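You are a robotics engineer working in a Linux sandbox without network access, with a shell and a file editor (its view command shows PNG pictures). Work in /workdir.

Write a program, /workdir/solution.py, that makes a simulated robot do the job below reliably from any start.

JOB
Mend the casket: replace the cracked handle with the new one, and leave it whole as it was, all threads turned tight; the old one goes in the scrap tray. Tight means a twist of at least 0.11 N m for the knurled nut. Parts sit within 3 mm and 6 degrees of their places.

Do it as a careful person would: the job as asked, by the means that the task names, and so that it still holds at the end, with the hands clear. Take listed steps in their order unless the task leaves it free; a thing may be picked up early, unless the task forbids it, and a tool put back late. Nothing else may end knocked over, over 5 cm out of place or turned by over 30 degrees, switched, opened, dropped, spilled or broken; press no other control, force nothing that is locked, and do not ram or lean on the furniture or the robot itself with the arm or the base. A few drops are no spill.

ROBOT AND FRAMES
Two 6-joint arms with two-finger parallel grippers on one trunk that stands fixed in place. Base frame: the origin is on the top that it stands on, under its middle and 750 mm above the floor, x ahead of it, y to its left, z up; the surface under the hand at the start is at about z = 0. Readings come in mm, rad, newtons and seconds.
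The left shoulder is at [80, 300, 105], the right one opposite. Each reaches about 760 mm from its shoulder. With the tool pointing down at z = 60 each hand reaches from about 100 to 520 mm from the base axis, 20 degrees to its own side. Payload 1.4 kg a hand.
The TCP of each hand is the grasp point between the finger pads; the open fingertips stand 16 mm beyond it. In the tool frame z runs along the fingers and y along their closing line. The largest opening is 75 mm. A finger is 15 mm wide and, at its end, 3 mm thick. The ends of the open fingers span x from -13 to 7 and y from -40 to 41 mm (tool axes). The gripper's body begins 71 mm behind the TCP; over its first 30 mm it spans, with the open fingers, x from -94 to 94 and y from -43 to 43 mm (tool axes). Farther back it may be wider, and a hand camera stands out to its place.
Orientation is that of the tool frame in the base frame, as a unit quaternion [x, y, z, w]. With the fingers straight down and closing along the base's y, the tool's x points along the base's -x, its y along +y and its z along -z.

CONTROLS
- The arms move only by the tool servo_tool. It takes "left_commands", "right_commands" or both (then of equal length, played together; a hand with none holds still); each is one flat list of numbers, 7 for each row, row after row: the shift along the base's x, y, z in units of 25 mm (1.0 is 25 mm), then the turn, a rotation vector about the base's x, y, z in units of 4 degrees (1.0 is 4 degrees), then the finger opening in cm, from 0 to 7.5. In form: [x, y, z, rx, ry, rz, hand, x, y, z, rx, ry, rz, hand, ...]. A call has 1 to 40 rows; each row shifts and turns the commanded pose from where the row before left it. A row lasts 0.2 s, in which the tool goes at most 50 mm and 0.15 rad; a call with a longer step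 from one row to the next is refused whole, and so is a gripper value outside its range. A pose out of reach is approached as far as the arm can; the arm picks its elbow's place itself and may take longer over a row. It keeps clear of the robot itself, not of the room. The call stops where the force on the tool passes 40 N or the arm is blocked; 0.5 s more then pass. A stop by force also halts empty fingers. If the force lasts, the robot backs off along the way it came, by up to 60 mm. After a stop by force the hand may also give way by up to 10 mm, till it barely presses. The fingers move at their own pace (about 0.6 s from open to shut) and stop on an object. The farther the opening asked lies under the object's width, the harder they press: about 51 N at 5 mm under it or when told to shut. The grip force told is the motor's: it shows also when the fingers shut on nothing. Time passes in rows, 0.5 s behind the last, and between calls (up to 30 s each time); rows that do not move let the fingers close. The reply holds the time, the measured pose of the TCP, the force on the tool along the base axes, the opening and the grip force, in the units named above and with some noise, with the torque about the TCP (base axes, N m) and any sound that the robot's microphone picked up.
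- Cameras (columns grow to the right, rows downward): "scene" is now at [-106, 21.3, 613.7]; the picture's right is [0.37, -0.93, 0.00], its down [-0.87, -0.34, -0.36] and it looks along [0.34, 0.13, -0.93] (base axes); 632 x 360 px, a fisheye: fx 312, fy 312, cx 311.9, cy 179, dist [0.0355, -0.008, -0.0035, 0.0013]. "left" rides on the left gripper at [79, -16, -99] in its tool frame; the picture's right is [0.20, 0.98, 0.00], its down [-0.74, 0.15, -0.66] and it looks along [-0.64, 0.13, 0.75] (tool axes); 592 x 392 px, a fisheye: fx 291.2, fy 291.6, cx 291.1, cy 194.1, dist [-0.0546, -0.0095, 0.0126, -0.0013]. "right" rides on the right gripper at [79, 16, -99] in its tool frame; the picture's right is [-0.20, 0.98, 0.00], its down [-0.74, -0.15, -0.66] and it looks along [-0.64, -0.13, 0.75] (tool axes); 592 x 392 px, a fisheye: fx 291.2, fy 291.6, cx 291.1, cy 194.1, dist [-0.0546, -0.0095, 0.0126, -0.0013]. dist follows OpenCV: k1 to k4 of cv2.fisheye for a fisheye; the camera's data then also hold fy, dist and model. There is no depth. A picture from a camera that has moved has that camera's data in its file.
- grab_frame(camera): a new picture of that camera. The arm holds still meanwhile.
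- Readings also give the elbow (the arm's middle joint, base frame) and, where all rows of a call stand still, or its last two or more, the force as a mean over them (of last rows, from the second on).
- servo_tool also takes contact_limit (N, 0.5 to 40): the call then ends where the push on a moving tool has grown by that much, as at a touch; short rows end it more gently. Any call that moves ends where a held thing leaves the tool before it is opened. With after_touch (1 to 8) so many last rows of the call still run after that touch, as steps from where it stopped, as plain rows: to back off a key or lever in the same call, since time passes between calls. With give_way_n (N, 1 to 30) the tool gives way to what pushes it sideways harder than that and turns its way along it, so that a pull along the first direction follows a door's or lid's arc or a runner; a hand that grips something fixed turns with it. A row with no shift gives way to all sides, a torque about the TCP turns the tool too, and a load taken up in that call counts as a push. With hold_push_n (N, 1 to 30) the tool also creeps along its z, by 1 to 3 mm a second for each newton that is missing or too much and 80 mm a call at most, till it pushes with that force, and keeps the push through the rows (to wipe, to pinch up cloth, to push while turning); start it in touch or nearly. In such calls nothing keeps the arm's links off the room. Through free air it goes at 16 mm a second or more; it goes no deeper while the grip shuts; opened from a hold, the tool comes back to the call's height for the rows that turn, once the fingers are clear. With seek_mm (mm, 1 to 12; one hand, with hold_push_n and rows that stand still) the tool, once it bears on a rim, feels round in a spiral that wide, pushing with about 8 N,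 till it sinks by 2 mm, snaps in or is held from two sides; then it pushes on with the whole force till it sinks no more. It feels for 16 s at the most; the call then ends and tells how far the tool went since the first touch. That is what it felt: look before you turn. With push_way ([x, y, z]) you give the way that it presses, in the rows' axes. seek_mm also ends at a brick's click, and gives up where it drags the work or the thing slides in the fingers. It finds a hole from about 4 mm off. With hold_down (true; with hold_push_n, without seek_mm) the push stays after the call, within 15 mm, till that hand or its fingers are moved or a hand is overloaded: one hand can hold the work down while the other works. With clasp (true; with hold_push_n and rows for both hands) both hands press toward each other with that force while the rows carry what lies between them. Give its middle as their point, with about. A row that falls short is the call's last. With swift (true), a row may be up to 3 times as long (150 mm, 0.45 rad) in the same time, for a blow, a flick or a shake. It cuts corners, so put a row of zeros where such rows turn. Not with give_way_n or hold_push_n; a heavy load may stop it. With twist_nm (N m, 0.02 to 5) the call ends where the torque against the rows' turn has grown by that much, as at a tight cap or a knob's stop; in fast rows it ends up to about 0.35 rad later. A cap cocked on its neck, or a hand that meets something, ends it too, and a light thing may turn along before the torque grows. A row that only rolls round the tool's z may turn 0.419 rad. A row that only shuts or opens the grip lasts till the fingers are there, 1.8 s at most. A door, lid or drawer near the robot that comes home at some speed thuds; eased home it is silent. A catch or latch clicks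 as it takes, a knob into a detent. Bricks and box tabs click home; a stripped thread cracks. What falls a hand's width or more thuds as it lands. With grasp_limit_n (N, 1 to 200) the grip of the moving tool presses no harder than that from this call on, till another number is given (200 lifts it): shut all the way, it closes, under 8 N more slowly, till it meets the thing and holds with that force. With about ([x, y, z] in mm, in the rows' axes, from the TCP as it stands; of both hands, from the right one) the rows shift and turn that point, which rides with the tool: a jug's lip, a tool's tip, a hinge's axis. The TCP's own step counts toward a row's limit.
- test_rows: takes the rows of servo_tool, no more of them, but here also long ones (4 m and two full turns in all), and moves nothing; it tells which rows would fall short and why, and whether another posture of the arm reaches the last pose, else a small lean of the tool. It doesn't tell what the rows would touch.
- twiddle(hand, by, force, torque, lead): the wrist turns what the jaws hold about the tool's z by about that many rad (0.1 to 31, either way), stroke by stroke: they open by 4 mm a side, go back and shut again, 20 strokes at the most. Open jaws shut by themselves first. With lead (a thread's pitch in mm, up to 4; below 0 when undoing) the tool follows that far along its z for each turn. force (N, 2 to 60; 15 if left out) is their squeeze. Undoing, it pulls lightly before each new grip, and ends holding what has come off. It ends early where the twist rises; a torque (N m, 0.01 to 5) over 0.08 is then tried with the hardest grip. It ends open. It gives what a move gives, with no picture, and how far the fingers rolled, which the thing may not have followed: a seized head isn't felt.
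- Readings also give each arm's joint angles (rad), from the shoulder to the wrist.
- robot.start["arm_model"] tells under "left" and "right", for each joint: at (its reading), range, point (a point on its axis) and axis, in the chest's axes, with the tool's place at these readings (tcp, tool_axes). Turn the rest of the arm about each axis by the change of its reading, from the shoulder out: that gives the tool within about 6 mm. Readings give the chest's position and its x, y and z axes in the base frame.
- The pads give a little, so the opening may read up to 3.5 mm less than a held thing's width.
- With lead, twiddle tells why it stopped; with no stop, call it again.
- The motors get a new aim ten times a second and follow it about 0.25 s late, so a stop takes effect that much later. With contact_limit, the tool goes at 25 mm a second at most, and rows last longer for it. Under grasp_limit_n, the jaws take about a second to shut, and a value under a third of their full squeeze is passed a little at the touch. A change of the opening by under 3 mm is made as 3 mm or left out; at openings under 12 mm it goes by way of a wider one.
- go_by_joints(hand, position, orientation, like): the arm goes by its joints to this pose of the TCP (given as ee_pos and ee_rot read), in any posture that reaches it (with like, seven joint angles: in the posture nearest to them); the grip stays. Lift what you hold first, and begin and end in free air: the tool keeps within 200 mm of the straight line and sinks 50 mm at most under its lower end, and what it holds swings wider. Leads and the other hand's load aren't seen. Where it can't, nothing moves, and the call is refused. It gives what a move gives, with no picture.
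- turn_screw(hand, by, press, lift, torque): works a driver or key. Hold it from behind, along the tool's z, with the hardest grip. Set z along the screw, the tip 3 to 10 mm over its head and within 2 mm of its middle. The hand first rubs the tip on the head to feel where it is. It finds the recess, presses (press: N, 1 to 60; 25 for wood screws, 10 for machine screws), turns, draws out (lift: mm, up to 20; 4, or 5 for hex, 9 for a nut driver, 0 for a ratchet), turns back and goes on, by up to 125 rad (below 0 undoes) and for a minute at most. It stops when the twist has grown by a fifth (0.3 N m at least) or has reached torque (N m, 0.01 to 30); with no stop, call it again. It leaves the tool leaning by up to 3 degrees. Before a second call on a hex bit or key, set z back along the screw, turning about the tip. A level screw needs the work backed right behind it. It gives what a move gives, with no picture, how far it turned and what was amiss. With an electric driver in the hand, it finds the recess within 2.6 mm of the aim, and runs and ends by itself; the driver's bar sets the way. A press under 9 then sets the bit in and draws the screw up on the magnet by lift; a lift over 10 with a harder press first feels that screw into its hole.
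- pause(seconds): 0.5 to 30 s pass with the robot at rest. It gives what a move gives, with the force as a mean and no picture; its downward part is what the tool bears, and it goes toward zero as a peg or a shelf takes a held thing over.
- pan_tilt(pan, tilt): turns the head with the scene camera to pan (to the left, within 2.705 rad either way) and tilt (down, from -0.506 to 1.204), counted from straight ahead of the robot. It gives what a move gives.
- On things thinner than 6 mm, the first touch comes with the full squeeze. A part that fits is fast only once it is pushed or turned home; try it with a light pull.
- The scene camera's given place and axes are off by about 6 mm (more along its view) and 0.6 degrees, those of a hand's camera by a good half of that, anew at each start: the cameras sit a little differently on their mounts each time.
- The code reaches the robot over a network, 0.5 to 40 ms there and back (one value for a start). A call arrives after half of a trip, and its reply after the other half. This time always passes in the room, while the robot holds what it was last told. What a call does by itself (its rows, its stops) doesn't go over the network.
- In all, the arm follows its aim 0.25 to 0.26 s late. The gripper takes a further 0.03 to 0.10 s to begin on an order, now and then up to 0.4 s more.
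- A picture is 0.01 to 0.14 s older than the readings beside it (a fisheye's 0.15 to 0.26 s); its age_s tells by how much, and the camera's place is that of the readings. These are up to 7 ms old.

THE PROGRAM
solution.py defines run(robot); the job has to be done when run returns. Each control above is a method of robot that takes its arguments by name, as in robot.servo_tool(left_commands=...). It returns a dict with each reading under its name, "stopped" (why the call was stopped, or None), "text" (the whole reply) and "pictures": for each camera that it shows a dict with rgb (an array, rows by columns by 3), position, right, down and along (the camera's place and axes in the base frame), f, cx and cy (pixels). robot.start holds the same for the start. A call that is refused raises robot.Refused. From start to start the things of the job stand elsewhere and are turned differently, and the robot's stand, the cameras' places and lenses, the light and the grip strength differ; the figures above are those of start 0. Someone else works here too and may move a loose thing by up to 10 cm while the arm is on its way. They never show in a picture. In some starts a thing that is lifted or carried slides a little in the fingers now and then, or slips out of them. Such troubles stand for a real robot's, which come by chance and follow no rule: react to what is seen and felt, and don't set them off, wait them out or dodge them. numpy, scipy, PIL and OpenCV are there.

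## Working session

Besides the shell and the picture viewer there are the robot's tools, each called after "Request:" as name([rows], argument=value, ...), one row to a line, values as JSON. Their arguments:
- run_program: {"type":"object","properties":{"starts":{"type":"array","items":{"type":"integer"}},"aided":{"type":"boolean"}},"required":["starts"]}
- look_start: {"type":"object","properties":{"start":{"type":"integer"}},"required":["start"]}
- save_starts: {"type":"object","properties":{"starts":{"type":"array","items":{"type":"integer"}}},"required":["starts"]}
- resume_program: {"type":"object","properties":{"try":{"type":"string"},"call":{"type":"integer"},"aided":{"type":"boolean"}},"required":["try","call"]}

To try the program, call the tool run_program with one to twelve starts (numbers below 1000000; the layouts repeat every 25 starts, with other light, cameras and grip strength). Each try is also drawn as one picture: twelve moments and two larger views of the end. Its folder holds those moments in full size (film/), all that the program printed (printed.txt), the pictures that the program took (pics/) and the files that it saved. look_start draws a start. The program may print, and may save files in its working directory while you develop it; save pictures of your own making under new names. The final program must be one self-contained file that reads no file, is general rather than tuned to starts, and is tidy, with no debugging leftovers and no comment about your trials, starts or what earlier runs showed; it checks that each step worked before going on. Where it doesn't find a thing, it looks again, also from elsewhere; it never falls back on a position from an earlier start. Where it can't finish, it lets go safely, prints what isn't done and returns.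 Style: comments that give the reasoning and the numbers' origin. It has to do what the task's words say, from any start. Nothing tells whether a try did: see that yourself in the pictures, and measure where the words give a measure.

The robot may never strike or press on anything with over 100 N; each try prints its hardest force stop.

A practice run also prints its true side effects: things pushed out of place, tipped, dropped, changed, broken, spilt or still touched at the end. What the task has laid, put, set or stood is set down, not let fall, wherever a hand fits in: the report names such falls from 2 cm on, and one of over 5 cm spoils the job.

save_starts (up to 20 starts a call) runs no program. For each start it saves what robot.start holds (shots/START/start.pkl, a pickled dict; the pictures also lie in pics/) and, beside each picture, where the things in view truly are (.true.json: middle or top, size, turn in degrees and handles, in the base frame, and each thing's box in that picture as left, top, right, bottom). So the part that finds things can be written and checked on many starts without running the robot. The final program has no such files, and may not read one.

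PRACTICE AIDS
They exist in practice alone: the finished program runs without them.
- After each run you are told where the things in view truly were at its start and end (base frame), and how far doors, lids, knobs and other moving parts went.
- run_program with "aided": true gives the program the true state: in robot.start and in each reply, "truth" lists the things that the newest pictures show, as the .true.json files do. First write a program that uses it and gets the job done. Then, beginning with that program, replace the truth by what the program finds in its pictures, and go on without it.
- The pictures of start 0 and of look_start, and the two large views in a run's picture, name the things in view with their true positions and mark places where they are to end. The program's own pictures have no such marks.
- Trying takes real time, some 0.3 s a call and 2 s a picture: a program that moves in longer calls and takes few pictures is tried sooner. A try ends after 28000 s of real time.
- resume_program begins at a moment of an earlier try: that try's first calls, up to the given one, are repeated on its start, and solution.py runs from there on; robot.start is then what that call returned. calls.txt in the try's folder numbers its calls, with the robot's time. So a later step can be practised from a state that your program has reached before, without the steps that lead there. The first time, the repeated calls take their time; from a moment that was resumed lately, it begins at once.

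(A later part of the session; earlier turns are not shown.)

Request:
run_program(starts=[0,3,7,9,10,20], aided=true)

```text
start 0: the program ran to its end; ended at 338 s after 160 calls; force stops 0; side effects: case handle old is still touched; picture: runs/011_start0/film.png
truly, at the start (base frame, mm): green casket middle [201.0, 122.0, 42.0], turned -92.0 degrees; new handle middle [387.0, 112.0, 18.0], turned 56.0 degrees; knurled nut middle [205.0, 202.0, 81.0], turned -92.0 degrees; knurled nut middle [199.0, 42.0, 81.0], turned -92.0 degrees; cracked handle middle [202.0, 122.0, 79.0], turned -92.0 degrees; scrap tray top [245.0, 367.0, 4.0], turned -90.0 degrees; red box bag middle [395.0, -380.0, 56.0], turned -90.0 degrees; corner guard middle [352.0, -188.0, 21.0], turned 180.0 degrees; leather rosette middle [417.0, -155.0, 27.0], turned -90.0 degrees; corner guard middle [292.0, -188.0, 21.0], turned 180.0 degrees; peg board middle [357.0, -155.0, 15.0], turned -90.0 degrees; scrap tray middle [245.0, 367.0, 13.0], turned -90.0 degrees; corner guard middle [352.0, -122.0, 21.0], turned 90.0 degrees; corner guard middle [292.0, -122.0, 21.0], turned 90.0 degrees; beeswax stick middle [370.0, 520.0, 28.0], turned -82.0 degrees; leaflet middle [639.0, -380.0, 133.0], turned -90.0 degrees
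truly, at the end (base frame, mm): green casket middle [202.0, 123.0, 42.0], turned -91.0 degrees; new handle middle [387.0, 112.0, 18.0], turned 56.0 degrees; handle collar middle [242.0, 174.0, 66.0], turned -92.0 degrees; handle collar middle [243.0, 72.0, 66.0], turned -92.0 degrees; knurled nut middle [167.0, 174.0, 69.0], turned 117.0 degrees; knurled nut middle [161.0, 74.0, 69.0], turned 117.0 degrees; cracked handle middle [210.0, 365.0, 113.0], turned 6.0 degrees; scrap tray top [245.0, 367.0, 4.0], turned -90.0 degrees; scrap tray middle [245.0, 367.0, 13.0], turned -90.0 degrees; red box bag middle [395.0, -380.0, 56.0], turned -90.0 degrees; brass spacer middle [215.0, 515.0, 6.0], turned -90.0 degrees; black spindle nut middle [290.0, 510.0, 8.0], turned -90.0 degrees; steel collar middle [145.0, 540.0, 5.0], turned -90.0 degrees; beeswax stick middle [370.0, 520.0, 28.0], turned -82.0 degrees; grooved burnisher middle [220.0, 595.0, 16.0], turned -90.0 degrees; corner guard middle [292.0, -188.0, 21.0], turned 180.0 degrees
                                                ~~~~~^^^
TypeError: 'NoneType' object is not subscriptable
real 260.9515540599823 cpu 10.315251501

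start 3: the program ran to its end; ended at 350 s after 168 calls; force stops 0; side effects: scrap tray was pushed out of place; case handle old is still touched; picture: runs/011_start3/film.png
truly, at the start (base frame, mm): green casket middle [164.0, 38.0, 42.0], turned -115.0 degrees; new handle middle [381.0, 48.0, 18.0], turned 144.0 degrees; knurled nut middle [199.0, 110.0, 81.0], turned -115.0 degrees; knurled nut middle [132.0, -35.0, 81.0], turned -115.0 degrees; cracked handle middle [166.0, 37.0, 79.0], turned -115.0 degrees; scrap tray top [245.0, 267.0, 4.0], turned -90.0 degrees; leather rosette middle [417.0, -255.0, 27.0], turned -90.0 degrees; corner guard middle [352.0, -288.0, 21.0], turned 180.0 degrees; peg board middle [357.0, -255.0, 15.0], turned -90.0 degrees; corner guard middle [352.0, -222.0, 21.0], turned 90.0 degrees; corner guard middle [292.0, -288.0, 21.0], turned 180.0 degrees; beeswax stick middle [370.0, 420.0, 28.0], turned -82.0 degrees; corner guard middle [292.0, -222.0, 21.0], turned 90.0 degrees; scrap tray middle [245.0, 267.0, 13.0], turned -90.0 degrees; black spindle nut middle [290.0, 410.0, 8.0], turned -90.0 degrees; red box bag middle [395.0, -480.0, 56.0], turned -90.0 degrees
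truly, at the end (base frame, mm): green casket middle [271.0, 245.0, 42.0], turned -101.0 degrees; new handle middle [381.0, 48.0, 18.0], turned 144.0 degrees; handle collar middle [290.0, 233.0, 95.0], turned 137.0 degrees; knurled nut middle [243.0, 302.0, 69.0], turned 104.0 degrees; knurled nut middle [296.0, 232.0, 105.0], turned -54.0 degrees; cracked handle middle [210.0, 249.0, 113.0], turned -11.0 degrees; red box bag middle [395.0, -480.0, 56.0], turned -90.0 degrees; corner guard middle [292.0, -288.0, 21.0], turned 180.0 degrees; scrap tray middle [294.0, 396.0, 13.0], turned -101.0 degrees; corner guard middle [352.0, -288.0, 21.0], turned 180.0 degrees; steel collar middle [145.0, 440.0, 5.0], turned -90.0 degrees; peg board middle [357.0, -255.0, 15.0], turned -90.0 degrees; brass spacer middle [225.0, 461.0, 6.0], turned -108.0 degrees; corner guard middle [292.0, -222.0, 21.0], turned 90.0 degrees; black spindle nut middle [297.0, 454.0, 8.0], turned -93.0 degrees; corner guard middle [352.0, -222.0, 21.0], turned 90.0 degrees
                                                ~~~~~^^^
TypeError: 'NoneType' object is not subscriptable
real 296.25095534324646 cpu 10.084191283

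start 7: the program ran to its end; ended at 362 s after 185 calls; force stops 0; side effects: none; picture: runs/011_start7/film.png
truly, at the start (base frame, mm): green casket middle [332.0, 116.0, 42.0], turned -84.0 degrees; new handle middle [154.0, 261.0, 18.0], turned -100.0 degrees; handle collar middle [325.0, 196.0, 71.0], turned -84.0 degrees; knurled nut middle [325.0, 196.0, 81.0], turned -84.0 degrees; knurled nut middle [342.0, 36.0, 81.0], turned -84.0 degrees; cracked handle middle [333.0, 116.0, 79.0], turned -84.0 degrees; scrap tray top [245.0, 417.0, 4.0], turned -90.0 degrees; red box bag middle [395.0, -330.0, 56.0], turned -90.0 degrees; corner guard middle [352.0, -138.0, 21.0], turned 180.0 degrees; leaflet middle [576.0, 199.0, 133.0], turned -79.0 degrees; corner guard middle [292.0, -138.0, 21.0], turned 180.0 degrees; leather rosette middle [417.0, -105.0, 27.0], turned -90.0 degrees; scrap tray middle [245.0, 417.0, 13.0], turned -90.0 degrees; peg board middle [357.0, -105.0, 15.0], turned -90.0 degrees; leaflet middle [639.0, -330.0, 133.0], turned -90.0 degrees; corner guard middle [352.0, -72.0, 21.0], turned 90.0 degrees
truly, at the end (base frame, mm): green casket middle [308.0, 127.0, 42.0], turned -95.0 degrees; new handle middle [154.0, 261.0, 18.0], turned -100.0 degrees; handle collar middle [353.0, 172.0, 66.0], turned -95.0 degrees; handle collar middle [302.0, 48.0, 71.0], turned -120.0 degrees; knurled nut middle [274.0, 181.0, 69.0], turned 118.0 degrees; knurled nut middle [302.0, 47.0, 87.0], turned -95.0 degrees; cracked handle middle [309.0, 128.0, 80.0], turned -95.0 degrees; scrap tray top [245.0, 417.0, 4.0], turned -90.0 degrees; scrap tray middle [245.0, 417.0, 13.0], turned -90.0 degrees; black spindle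 nut middle [290.0, 560.0, 8.0], turned -90.0 degrees; red box bag middle [395.0, -330.0, 56.0], turned -90.0 degrees; brass spacer middle [215.0, 565.0, 6.0], turned -90.0 degrees; beeswax stick middle [370.0, 570.0, 28.0], turned -82.0 degrees; steel collar middle [145.0, 590.0, 5.0], turned -90.0 degrees; grooved burnisher middle [220.0, 645.0, 16.0], turned -90.0 degrees; felt buff middle [310.0, 640.0, 9.0], turned -90.0 degrees
    raise Trouble(f"{np.round(pose[:3])} is out of reach")
<run_path>.Trouble: [164. 308. 125.] is out of reach
real 288.75852632522583 cpu 11.287434835

start 9: the program ran to its end; ended at 376 s after 194 calls; force stops 0; side effects: case handle old is still touched; picture: runs/011_start9/film.png
truly, at the start (base frame, mm): green casket middle [357.0, 20.0, 42.0], turned -91.0 degrees; new handle middle [169.0, 99.0, 18.0], turned 137.0 degrees; handle collar middle [360.0, 100.0, 71.0], turned -91.0 degrees; handle collar middle [357.0, -60.0, 71.0], turned -91.0 degrees; knurled nut middle [360.0, 100.0, 81.0], turned -91.0 degrees; knurled nut middle [357.0, -60.0, 81.0], turned -91.0 degrees; cracked handle middle [359.0, 20.0, 79.0], turned -91.0 degrees; scrap tray top [245.0, 317.0, 4.0], turned -90.0 degrees; corner guard middle [352.0, -238.0, 21.0], turned 180.0 degrees; leather rosette middle [417.0, -205.0, 27.0], turned -90.0 degrees; red box bag middle [395.0, -430.0, 56.0], turned -90.0 degrees; peg board middle [357.0, -205.0, 15.0], turned -90.0 degrees; corner guard middle [292.0, -238.0, 21.0], turned 180.0 degrees; corner guard middle [352.0, -172.0, 21.0], turned 90.0 degrees; scrap tray middle [245.0, 317.0, 13.0], turned -90.0 degrees; corner guard middle [292.0, -172.0, 21.0], turned 90.0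 degrees
truly, at the end (base frame, mm): green casket middle [357.0, 22.0, 42.0], turned -90.0 degrees; new handle middle [169.0, 99.0, 18.0], turned 137.0 degrees; handle collar middle [400.0, 77.0, 66.0], turned -88.0 degrees; handle collar middle [397.0, -24.0, 66.0], turned -91.0 degrees; knurled nut middle [318.0, 74.0, 69.0], turned 117.0 degrees; knurled nut middle [315.0, -25.0, 69.0], turned 124.0 degrees; cracked handle middle [216.0, 311.0, 106.0], turned 0.0 degrees; scrap tray top [245.0, 317.0, 4.0], turned -90.0 degrees; scrap tray middle [245.0, 317.0, 13.0], turned -90.0 degrees; red box bag middle [395.0, -430.0, 56.0], turned -90.0 degrees; brass spacer middle [215.0, 465.0, 6.0], turned -90.0 degrees; black spindle nut middle [290.0, 460.0, 8.0], turned -90.0 degrees; steel collar middle [145.0, 490.0, 5.0], turned -90.0 degrees; corner guard middle [292.0, -238.0, 21.0], turned 180.0 degrees; corner guard middle [352.0, -238.0, 21.0], turned 180.0 degrees; beeswax stick middle [370.0, 470.0, 28.0], turned -82.0 degrees
                                                ~~~~~^^^
TypeError: 'NoneType' object is not subscriptable
real 300.7167055606842 cpu 11.962229193

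start 10: the program ran to its end; ended at 347 s after 164 calls; force stops 0; side effects: case handle old is still touched; picture: runs/011_start10/film.png
truly, at the start (base frame, mm): green casket middle [281.0, 152.0, 42.0], turned -94.0 degrees; new handle middle [421.0, 140.0, 18.0], turned 91.0 degrees; handle collar middle [288.0, 232.0, 71.0], turned -94.0 degrees; knurled nut middle [288.0, 232.0, 81.0], turned -94.0 degrees; knurled nut middle [277.0, 73.0, 81.0], turned -94.0 degrees; cracked handle middle [283.0, 152.0, 79.0], turned -94.0 degrees; scrap tray top [245.0, 367.0, 4.0], turned -90.0 degrees; red box bag middle [395.0, -380.0, 56.0], turned -90.0 degrees; corner guard middle [352.0, -188.0, 21.0], turned 180.0 degrees; leather rosette middle [417.0, -155.0, 27.0], turned -90.0 degrees; corner guard middle [292.0, -188.0, 21.0], turned 180.0 degrees; peg board middle [357.0, -155.0, 15.0], turned -90.0 degrees; leaflet middle [563.0, 189.0, 133.0], turned -92.0 degrees; scrap tray middle [245.0, 367.0, 13.0], turned -90.0 degrees; corner guard middle [352.0, -122.0, 21.0], turned 90.0 degrees; corner guard middle [292.0, -122.0, 21.0], turned 90.0 degrees
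truly, at the end (base frame, mm): green casket middle [279.0, 154.0, 42.0], turned -94.0 degrees; new handle middle [421.0, 140.0, 18.0], turned 91.0 degrees; handle collar middle [323.0, 199.0, 66.0], turned -95.0 degrees; handle collar middle [316.0, 101.0, 66.0], turned -93.0 degrees; knurled nut middle [240.0, 207.0, 69.0], turned 105.0 degrees; knurled nut middle [233.0, 108.0, 69.0], turned 105.0 degrees; cracked handle middle [203.0, 360.0, 112.0], turned 0.0 degrees; scrap tray top [245.0, 367.0, 4.0], turned -90.0 degrees; scrap tray middle [245.0, 367.0, 13.0], turned -90.0 degrees; red box bag middle [395.0, -380.0, 56.0], turned -90.0 degrees; brass spacer middle [215.0, 515.0, 6.0], turned -90.0 degrees; black spindle nut middle [290.0, 510.0, 8.0], turned -90.0 degrees; steel collar middle [145.0, 540.0, 5.0], turned -90.0 degrees; beeswax stick middle [370.0, 520.0, 28.0], turned -82.0 degrees; grooved burnisher middle [220.0, 595.0, 16.0], turned -90.0 degrees; corner guard middle [292.0, -188.0, 21.0], turned 180.0 degrees
                                                ~~~~~^^^
TypeError: 'NoneType' object is not subscriptable
real 265.77818393707275 cpu 10.181922258

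start 20: the program ran to its end; ended at 351 s after 171 calls; force stops 0; side effects: case handle old is still touched; picture: runs/011_start20/film.png
truly, at the start (base frame, mm): green casket middle [231.0, 79.0, 42.0], turned -88.0 degrees; new handle middle [367.0, -116.0, 18.0], turned -13.0 degrees; knurled nut middle [229.0, 159.0, 81.0], turned -88.0 degrees; knurled nut middle [235.0, -1.0, 81.0], turned -88.0 degrees; cracked handle middle [232.0, 79.0, 79.0], turned -88.0 degrees; scrap tray top [245.0, 267.0, 4.0], turned -90.0 degrees; leather rosette middle [417.0, -255.0, 27.0], turned -90.0 degrees; corner guard middle [352.0, -288.0, 21.0], turned 180.0 degrees; peg board middle [357.0, -255.0, 15.0], turned -90.0 degrees; corner guard middle [352.0, -222.0, 21.0], turned 90.0 degrees; corner guard middle [292.0, -288.0, 21.0], turned 180.0 degrees; beeswax stick middle [370.0, 420.0, 28.0], turned -82.0 degrees; corner guard middle [292.0, -222.0, 21.0], turned 90.0 degrees; scrap tray middle [245.0, 267.0, 13.0], turned -90.0 degrees; black spindle nut middle [290.0, 410.0, 8.0], turned -90.0 degrees; red box bag middle [395.0, -480.0, 56.0], turned -90.0 degrees
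truly, at the end (base frame, mm): green casket middle [216.0, 89.0, 42.0], turned -95.0 degrees; new handle middle [367.0, -116.0, 18.0], turned -13.0 degrees; handle collar middle [261.0, 138.0, 66.0], turned -94.0 degrees; handle collar middle [254.0, 42.0, 66.0], turned -80.0 degrees; knurled nut middle [181.0, 144.0, 69.0], turned 97.0 degrees; knurled nut middle [170.0, 35.0, 69.0], turned -116.0 degrees; cracked handle middle [207.0, 258.0, 108.0], turned -11.0 degrees; scrap tray top [245.0, 267.0, 4.0], turned -90.0 degrees; scrap tray middle [245.0, 267.0, 13.0], turned -90.0 degrees; red box bag middle [395.0, -480.0, 56.0], turned -90.0 degrees; corner guard middle [292.0, -288.0, 21.0], turned 180.0 degrees; brass spacer middle [215.0, 415.0, 6.0], turned -90.0 degrees; corner guard middle [352.0, -288.0, 21.0], turned 180.0 degrees; black spindle nut middle [290.0, 410.0, 8.0], turned -90.0 degrees; steel collar middle [145.0, 440.0, 5.0], turned -90.0 degrees; corner guard middle [292.0, -222.0, 21.0], turned 90.0 degrees
                                                ~~~~~^^^
TypeError: 'NoneType' object is not subscriptable
real 292.03130769729614 cpu 10.747492234
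```

```bash
cd /workdir && cut -c1-210 runs/011_start0/dev.txt
```

```text
    casket [211.   137.     1.47] 0.6362432837486267
    tray [259.   380.     0.07] 0.5885003805160522
    new handle [403.   131.     0.98] 0.973888635635376
8 t11 first (True, 737, 186, 20, 4) pinch [  9.2  -3.1 134.1] w 75.0 F [-3.   3.6 -3. ] Mz -0.06 cask [201.0, 122.0, 42.0] -92.0 0 cra[ 0 -1 79]-92/0
11 t15 first (True, 628, 93, 18, 2) pinch [  0.6   2.8 134.3] w 75.0 F [ 3.  -2.8  1.2] Mz 0.06 cask [201.0, 122.0, 42.0] -92.0 0 cra[ 0 -1 79]-92/0
== step 0 done at call 11
    sweep 0.0 -2.37869485440196 1.221305145598038
14 t22 over (True, 474, 106, 9, 3) pinch [ 81.3  -2.3 112.9] w 38.1 F [ 1.  -1.9  1.8] Mz -0.05 cask [201.0, 122.0, 42.0] -92.0 0 col[80 -1 71]-92/0 nut[80 -1 81]-92/0
17 t31 over (True, 590, 185, 8, 2) pinch [ 82.6   1.  111. ] w 38.1 F [ 3.2 -1.2  1.8] Mz 0.06 cask [201.0, 122.0, 42.0] -92.0 0 col[80 -1 71]-92/0 nut[80 -1 81]-92/0
    settle [-0.19  0.65 -0.31]
21 t39 stroke 0 None  pinch [81.2  0.8 84.2] w 23.6 F [ 1.4 -1.3  3.3] Mz -0.08 cask [201.0, 122.0, 42.0] -92.0 0 col[80 -1 71]-92/0 nut[80 -1 82]113/0
23 t40 turned (True, 532, 88, 8, 2) pinch [80.1  0.1 85. ] w 23.6 F [ 1.4 -2.3  2.1] Mz -0.07 cask [201.0, 122.0, 42.0] -92.0 0 col[80 -1 71]-92/0 nut[80 -1 82]114/0
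24 t49 stroke 1 None  pinch [78.8  1.5 83.8] w 23.8 F [ 2.5 -3.6 -0.8] Mz -0.08 cask [200.0, 122.0, 42.0] -92.0 0 col[80 -2 71]-92/0 nut[80 -2 83]-39/0
25 t57 stroke 2 None  pinch [79.7  1.1 84.1] w 24.0 F [ 3.  -3.2  1.4] Mz -0.08 cask [200.0, 122.0, 42.0] -92.0 0 col[80 -2 71]-92/0 nut[80 -2 83]168/0
26 t65 stroke 3 None  pinch [79.2  1.8 85.9] w 24.1 F [ 2.1 -2.2  0.1] Mz -0.07 cask [200.0, 122.0, 42.0] -92.0 0 col[80 -1 71]-92/0 nut[80 -1 84]13/0
27 t73 stroke 4 None  pinch [79.4  1.8 86.5] w 24.1 F [ 2.1 -3.1  1.6] Mz -0.03 cask [200.0, 123.0, 42.0] -92.0 0 col[80 -1 71]-92/0 nut[80 -1 84]-142/0
29 t74 turned (True, 514, 71, 11, 3) pinch [78.7  0.3 86.6] w 24.1 F [ 1.8 -2.7  1.9] Mz -0.09 cask [200.0, 123.0, 42.0] -92.0 0 col[80 -1 71]-92/0 nut[80 -1 84]-141/0
30 t83 stroke 5 None  pinch [78.9  0.8 86.9] w 24.0 F [ 2.4 -3.4  0.9] Mz -0.07 cask [200.0, 123.0, 42.0] -92.0 0 col[80 -1 71]-92/0 nut[80 -1 85]62/0
31 t91 stroke 6 None  pinch [79.4  0.8 87.7] w 23.8 F [ 2.5 -2.2  2.4] Mz -0.04 cask [200.0, 123.0, 42.0] -92.0 0 col[80 -1 71]-92/0 nut[80 -1 85]-95/0
32 t99 stroke 7 None  pinch [79.1  1.  88.1] w 23.8 F [ 2.4 -3.7  1.9] Mz -0.06 cask [200.0, 123.0, 42.0] -92.0 0 col[80 -1 71]-92/0 nut[80 -1 86]112/0
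33 t107 stroke 8 None  pinch [78.9  0.8 88.6] w 24.0 F [ 2.6 -2.3  0.5] Mz -0.04 cask [200.0, 123.0, 42.0] -92.0 0 col[80 -1 71]-92/0 nut[80 -1 87]-41/0
35 t108 turned (True, 515, 65, 12, 1) pinch [77.9  0.6 88.4] w 24.0 F [ 3.7 -1.8  1.3] Mz -0.09 cask [200.0, 123.0, 42.0] -92.0 0 col[80 -1 71]-92/0 nut[80 -1 87]-40/0
36 t117 stroke 9 None  pinch [78.1  0.9 89.1] w 24.0 F [ 2.9 -3.4  0. ] Mz -0.07 cask [200.0, 124.0, 42.0] -92.0 0 col[79 -1 71]-92/0 nut[80 -1 87]166/0
37 t125 stroke 10 None  pinch [78.8  0.6 91.1] w 24.1 F [ 1.6 -3.   1.9] Mz -0.05 cask [200.0, 124.0, 42.0] -92.0 0 col[79 -1 71]-92/0 nut[80 -1 88]12/0
40 t133 free (True, 629, 166, 4, 0) pinch [80.6  1.2 90.3] w 24.1 F [-3.9  1.8 -0.6] Mz -0.07 cask [200.0, 124.0, 42.0] -92.0 0 col[79 -1 71]-92/0 nut[79 -1 87]117/0
43 t135 lifted nut (True, 654, 166, 13, 2) pinch [79.9 -1.3 97.3] w 24.1 F [-0.1  1.7 -3.2] Mz -0.05 cask [200.0, 124.0, 42.0] -92.0 0 col[79 -1 71]-92/0 nut[79 -4 94]117/0
46 t139 above (True, 540, 137, 2, 5) pinch [51.3 38.7 73.6] w 24.1 F [ 0.  -0.5  1.5] Mz -0.02 cask [200.0, 124.0, 42.0] -92.0 0 col[79 -1 71]-92/0 nut[50 36 71]116/1
50 t142 put (True, 531, 132, 7, 1) pinch [51.  38.7 71.5] w 37.1 F [0.2 0.2 0.3] Mz 0.0 cask [200.0, 124.0, 42.0] -92.0 0 col[79 -1 71]-92/0 nut[50 36 69]117/0
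== step 1 done at call 51
54 t146 over (True, 598, 172, 10, 2) pinch [ 79.8   0.2 113. ] w 37.1 F [-4.5  1.4 -2.9] Mz 0.03 cask [200.0, 124.0, 42.0] -92.0 0 col[79 -1 71]-92/0
    settle [-0.15  0.34 -0.88]
62 t154 at collar (True, 642, 205, 6, 1) pinch [80.2 -1.1 74.1] w 37.1 F [ 3.3 -1.4  1.3] Mz -0.05 cask [200.0, 124.0, 42.0] -92.0 0 col[79 -1 71]-92/0
65 t157 shut (True, 619, 200, 8, 0) pinch [80.1 -0.9 74.2] w 25.7 F [ 1.  -0.9 -0.5] Mz -0.03 cask [200.0, 124.0, 42.0] -92.0 0 col[80 -2 71]-92/0
68 t159 lifted collar (True, 601, 181, 9, 1) pinch [79.5  0.2 96.4] w 25.7 F [ 0.6 -0.3 -3.3] Mz 0.08 cask [200.0, 124.0, 42.0] -92.0 0 col[79  0 93]-92/1
71 t163 above (True, 607, 174, 19, 1) pinch [ 50.9 -38.5  72.9] w 25.7 F [0.5 0.5 2.3] Mz -0.03 cask [200.0, 124.0, 42.0] -92.0 0 col[ 51 -39  70]-92/1
75 t166 put (True, 593, 177, 24, 1) pinch [ 50.8 -38.4  67.8] w 36.6 F [-0.2 -0.3  1.8] Mz -0.04 cask [200.0, 124.0, 42.0] -92.0 0 col[ 51 -39  66]-93/0
== step 2 done at call 76
    sweep 0.0 -2.8565187826443603 0.7434812173556378
79 t173 over (True, 521, 181, 0, 3) pinch [-77.3   1.7 109.9] w 36.6 F [ 2.9 -2.6  1.6] Mz -0.04 cask [200.0, 124.0, 42.0] -92.0 0 col[-80  -2  71]-92/0 nut[-80  -2  81]-92/0
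82 t181 over (True, 675, 207, 19, 2) pinch [-77.7   1.7 108.9] w 36.6 F [ 1.3 -4.7  2.9] Mz 0.06 cask [200.0, 124.0, 42.0] -92.0 0 col[-80  -2  71]-92/0 nut[-80  -2  81]-92/0
85 t183 over (True, 659, 211, 20, 3) pinch [-78.5  -1.2 111.6] w 36.6 F [-1.6 -1.2 -2.4] Mz -0.05 cask [200.0, 124.0, 42.0] -92.0 0 col[-80  -2  71]-92/0 nut[-80  -2  81]-92/0
    settle [-1.26 -0.79  0.74]
92 t195 stroke 0 None  pinch [-81.3   2.2  81.6] w 23.6 F [ 1.1 -4.9  0.2] Mz -0.1 cask [200.0, 124.0, 42.0] -91.0 0 col[-80  -1  71]-91/0 nut[-80  -1  82]115/0
94 t196 turned (True, 596, 212, 10, 3) pinch [-81.7   1.9  82.8] w 23.6 F [ 1.1 -5.2  0.4] Mz -0.1 cask [200.0, 124.0, 42.0] -91.0 0 col[-80  -1  71]-91/0 nut[-80  -1  82]115/0
95 t204 stroke 1 None  pinch [-79.7   0.5  81.4] w 23.8 F [ 2.  -5.6 -0.4] Mz -0.06 cask [201.0, 124.0, 42.0] -91.0 0 col[-80   0  71]-91/0 nut[-80   0  83]-39/0
96 t213 stroke 2 None  pinch [-80.6   0.7  83.4] w 24.0 F [ 2.2 -4.4  0. ] Mz -0.06 cask [201.0, 123.0, 42.0] -91.0 0 col[-79   0  71]-91/0 nut[-80   0  83]167/0
97 t221 stroke 3 None  pinch [-81.1   0.9  83.6] w 24.1 F [ 1.7 -4.2  0.4] Mz -0.05 cask [201.0, 123.0, 42.0] -91.0 0 col[-80  -1  71]-91/0 nut[-80  -1  84]12/0
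98 t229 stroke 4 None  pinch [-80.   -0.4  84.3] w 24.0 F [ 2.  -4.5  1.5] Mz -0.07 cask [201.0, 123.0, 42.0] -91.0 0 col[-80  -1  71]-91/0 nut[-80  -1  84]-145/0
100 t230 turned (True, 599, 204, 2, 1) pinch [-79.9   0.2  84.6] w 24.0 F [ 2.3 -4.3  2. ] Mz -0.09 cask [201.0, 123.0, 42.0] -91.0 0 col[-80  -1  71]-91/0 nut[-80  -1  84]-143/0
101 t238 stroke 5 None  pinch [-80.3  -0.5  83.6] w 23.6 F [ 3.1 -4.7  1. ] Mz -0.09 cask [202.0, 123.0, 42.0] -91.0 0 col[-80  -1  71]-91/0 nut[-80  -1  85]59/0
102 t246 stroke 6 None  pinch [-79.9  -1.1  84.1] w 23.6 F [ 1.  -4.   0.3] Mz -0.08 cask [202.0, 123.0, 42.0] -91.0 0 col[-80  -1  71]-91/0 nut[-80  -1  85]-94/0
103 t255 stroke 7 None  pinch [-79.8  -1.   85.4] w 23.6 F [ 1.7 -3.7 -0.2] Mz -0.06 cask [202.0, 123.0, 42.0] -91.0 0 col[-80  -1  71]-91/0 nut[-80  -1  86]113/0
104 t263 stroke 8 None  pinch [-79.7  -1.   85.5] w 23.8 F [ 2.5 -4.2  1. ] Mz -0.08 cask [202.0, 123.0, 42.0] -91.0 0 col[-80  -1  71]-91/0 nut[-80  -1  87]-40/0
106 t264 turned (True, 589, 210, 2, 1) pinch [-79.6  -0.1  85.3] w 23.8 F [ 2.4 -3.9  0.9] Mz -0.13 cask [202.0, 123.0, 42.0] -91.0 0 col[-80  -1  71]-91/0 nut[-80  -1  87]-38/0
107 t272 stroke 9 None  pinch [-80.3   0.5  85.9] w 24.1 F [ 1.4 -5.4  0.6] Mz -0.05 cask [202.0, 123.0, 42.0] -91.0 0 col[-80  -1  71]-91/0 nut[-80  -1  87]166/0
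108 t280 stroke 10 None  pinch [-79.9   0.2  87.8] w 24.1 F [ 1.9 -4.4  0.9] Mz -0.06 cask [202.0, 123.0, 42.0] -91.0 0 col[-80  -1  71]-91/0 nut[-80  -1  89]12/1
111 t288 free (True, 586, 101, 16, 1) pinch [-80.4  -0.2  89. ] w 24.1 F [-2.8  3.8 -2.4] Mz -0.06 cask [202.0, 123.0, 42.0] -91.0 0 col[-80  -1  71]-91/0 nut[-80  -1  91]118/1
114 t290 lifted nut (True, 563, 88, 13, 6) pinch [-81.1   0.3  96.7] w 24.1 F [-0.5  2.6 -3.2] Mz 0.05 cask [202.0, 123.0, 42.0] -91.0 0 col[-80  -1  71]-91/0 nut[-81   0  98]117/1
117 t294 above (True, 641, 163, 22, 5) pinch [-49.3  42.5  71.8] w 24.1 F [1.7 0.5 1.4] Mz -0.04 cask [202.0, 123.0, 42.0] -91.0 0 nut[-49  41  73]117/1
121 t297 put (True, 564, 154, 23, 1) pinch [-49.7  40.9  68.4] w 37.1 F [ 0.5 -3.   1.5] Mz 0.05 cask [202.0, 123.0, 42.0] -91.0 0 nut[-50  41  69]117/0
== step 3 done at call 122
125 t301 over (True, 592, 205, 15, 2) pinch [-80.2  -1.3 112.9] w 37.1 F [-3.3  5.3 -3.3] Mz -0.03 cask [202.0, 123.0, 42.0] -91.0 0 col[-80  -1  71]-91/0
    settle [0.42 0.23 0.68]
131 t306 at collar (True, 641, 177, 11, 2) pinch [-79.5  -0.4  72.5] w 37.1 F [ 1.3 -1.3  0.8] Mz -0.08 cask [202.0, 123.0, 42.0] -91.0 0 col[-80  -1  71]-91/0
134 t309 shut (True, 626, 180, 18, 1) pinch [-79.3  -0.5  72.6] w 25.8 F [ 0.7 -1.   0. ] Mz -0.07 cask [202.0, 123.0, 42.0] -91.0 0 col[-79  -1  71]-92/0
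137 t312 lifted collar (True, 556, 142, 14, 1) pinch [-80.5  -1.2  92.8] w 25.8 F [ 0.3  0.3 -3.1] Mz 0.08 cask [202.0, 123.0, 42.0] -91.0 0 col[-81  -2  91]-92/0
140 t315 above (True, 595, 189, 28, 1) pinch [-49.  -41.4  72.8] w 25.8 F [ 0.4 -0.4  2.7] Mz 0.04 cask [202.0, 123.0, 42.0] -91.0 0 col[-49 -43  71]-92/0
144 t319 put (True, 650, 173, 33, 3) pinch [-50.4 -39.5  68.3] w 36.7 F [ 1.1 -0.3  2.4] Mz -0.02 cask [202.0, 123.0, 42.0] -91.0 0 col[-50 -42  66]-92/0
== step 4 done at call 145
    plan -1.603342481246497 0.069813170079773 0.0 0
148 t323 over (True, 402, 29, 23, 2) pinch [  2.    1.8 114.1] w 36.7 F [ 3.1 -3.2  2.9] Mz 0.06 cask [202.0, 123.0, 42.0] -91.0 0 cra[ 0 -1 80]-91/0
154 t329 old handle (True, 452, 4, 12, 1) pinch [-0.3  0.7 88.6] w 18.4 F [ 1.5 -2.3  0.4] Mz 0.12 cask [202.0, 123.0, 42.0] -91.0 0 cra[ 0 -1 80]-91/1
157 t332 old lifted (True, 377, 6, 25, 4) pinch [  0.    1.3 119. ] w 18.4 F [-1.1  0.1 -3.8] Mz -0.06 cask [202.0, 123.0, 42.0] -91.0 0 cra[  1   0 110]-91/1
    None 0.49946361780166626
Traceback (most recent call last):
  File "solution.py", line 1009, in run
    f(*args); dump(job, k)
    ~^^^^^^^
  File "solution.py", line 889, in scrap
    tray, level, share = fit_tray(view, arm, tray)
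                         ~~~~~~~~^^^^^^^^^^^^^^^^^
  File "solution.py", line 635, in fit_tray
    shown = straight & uncovered(view, arm, place(frame, rim))
                                            ~~~~~^^^^^^^^^^^^
  File "solution.py", line 45, in place
    return np.asarray(points, float) @ spin(UP, frame[2]).T + [frame[0], frame[1], 0]
                                                ~~~~~^^^
TypeError: 'NoneType' object is not subscriptable
real 260.9515540599823 cpu 10.315251501
```

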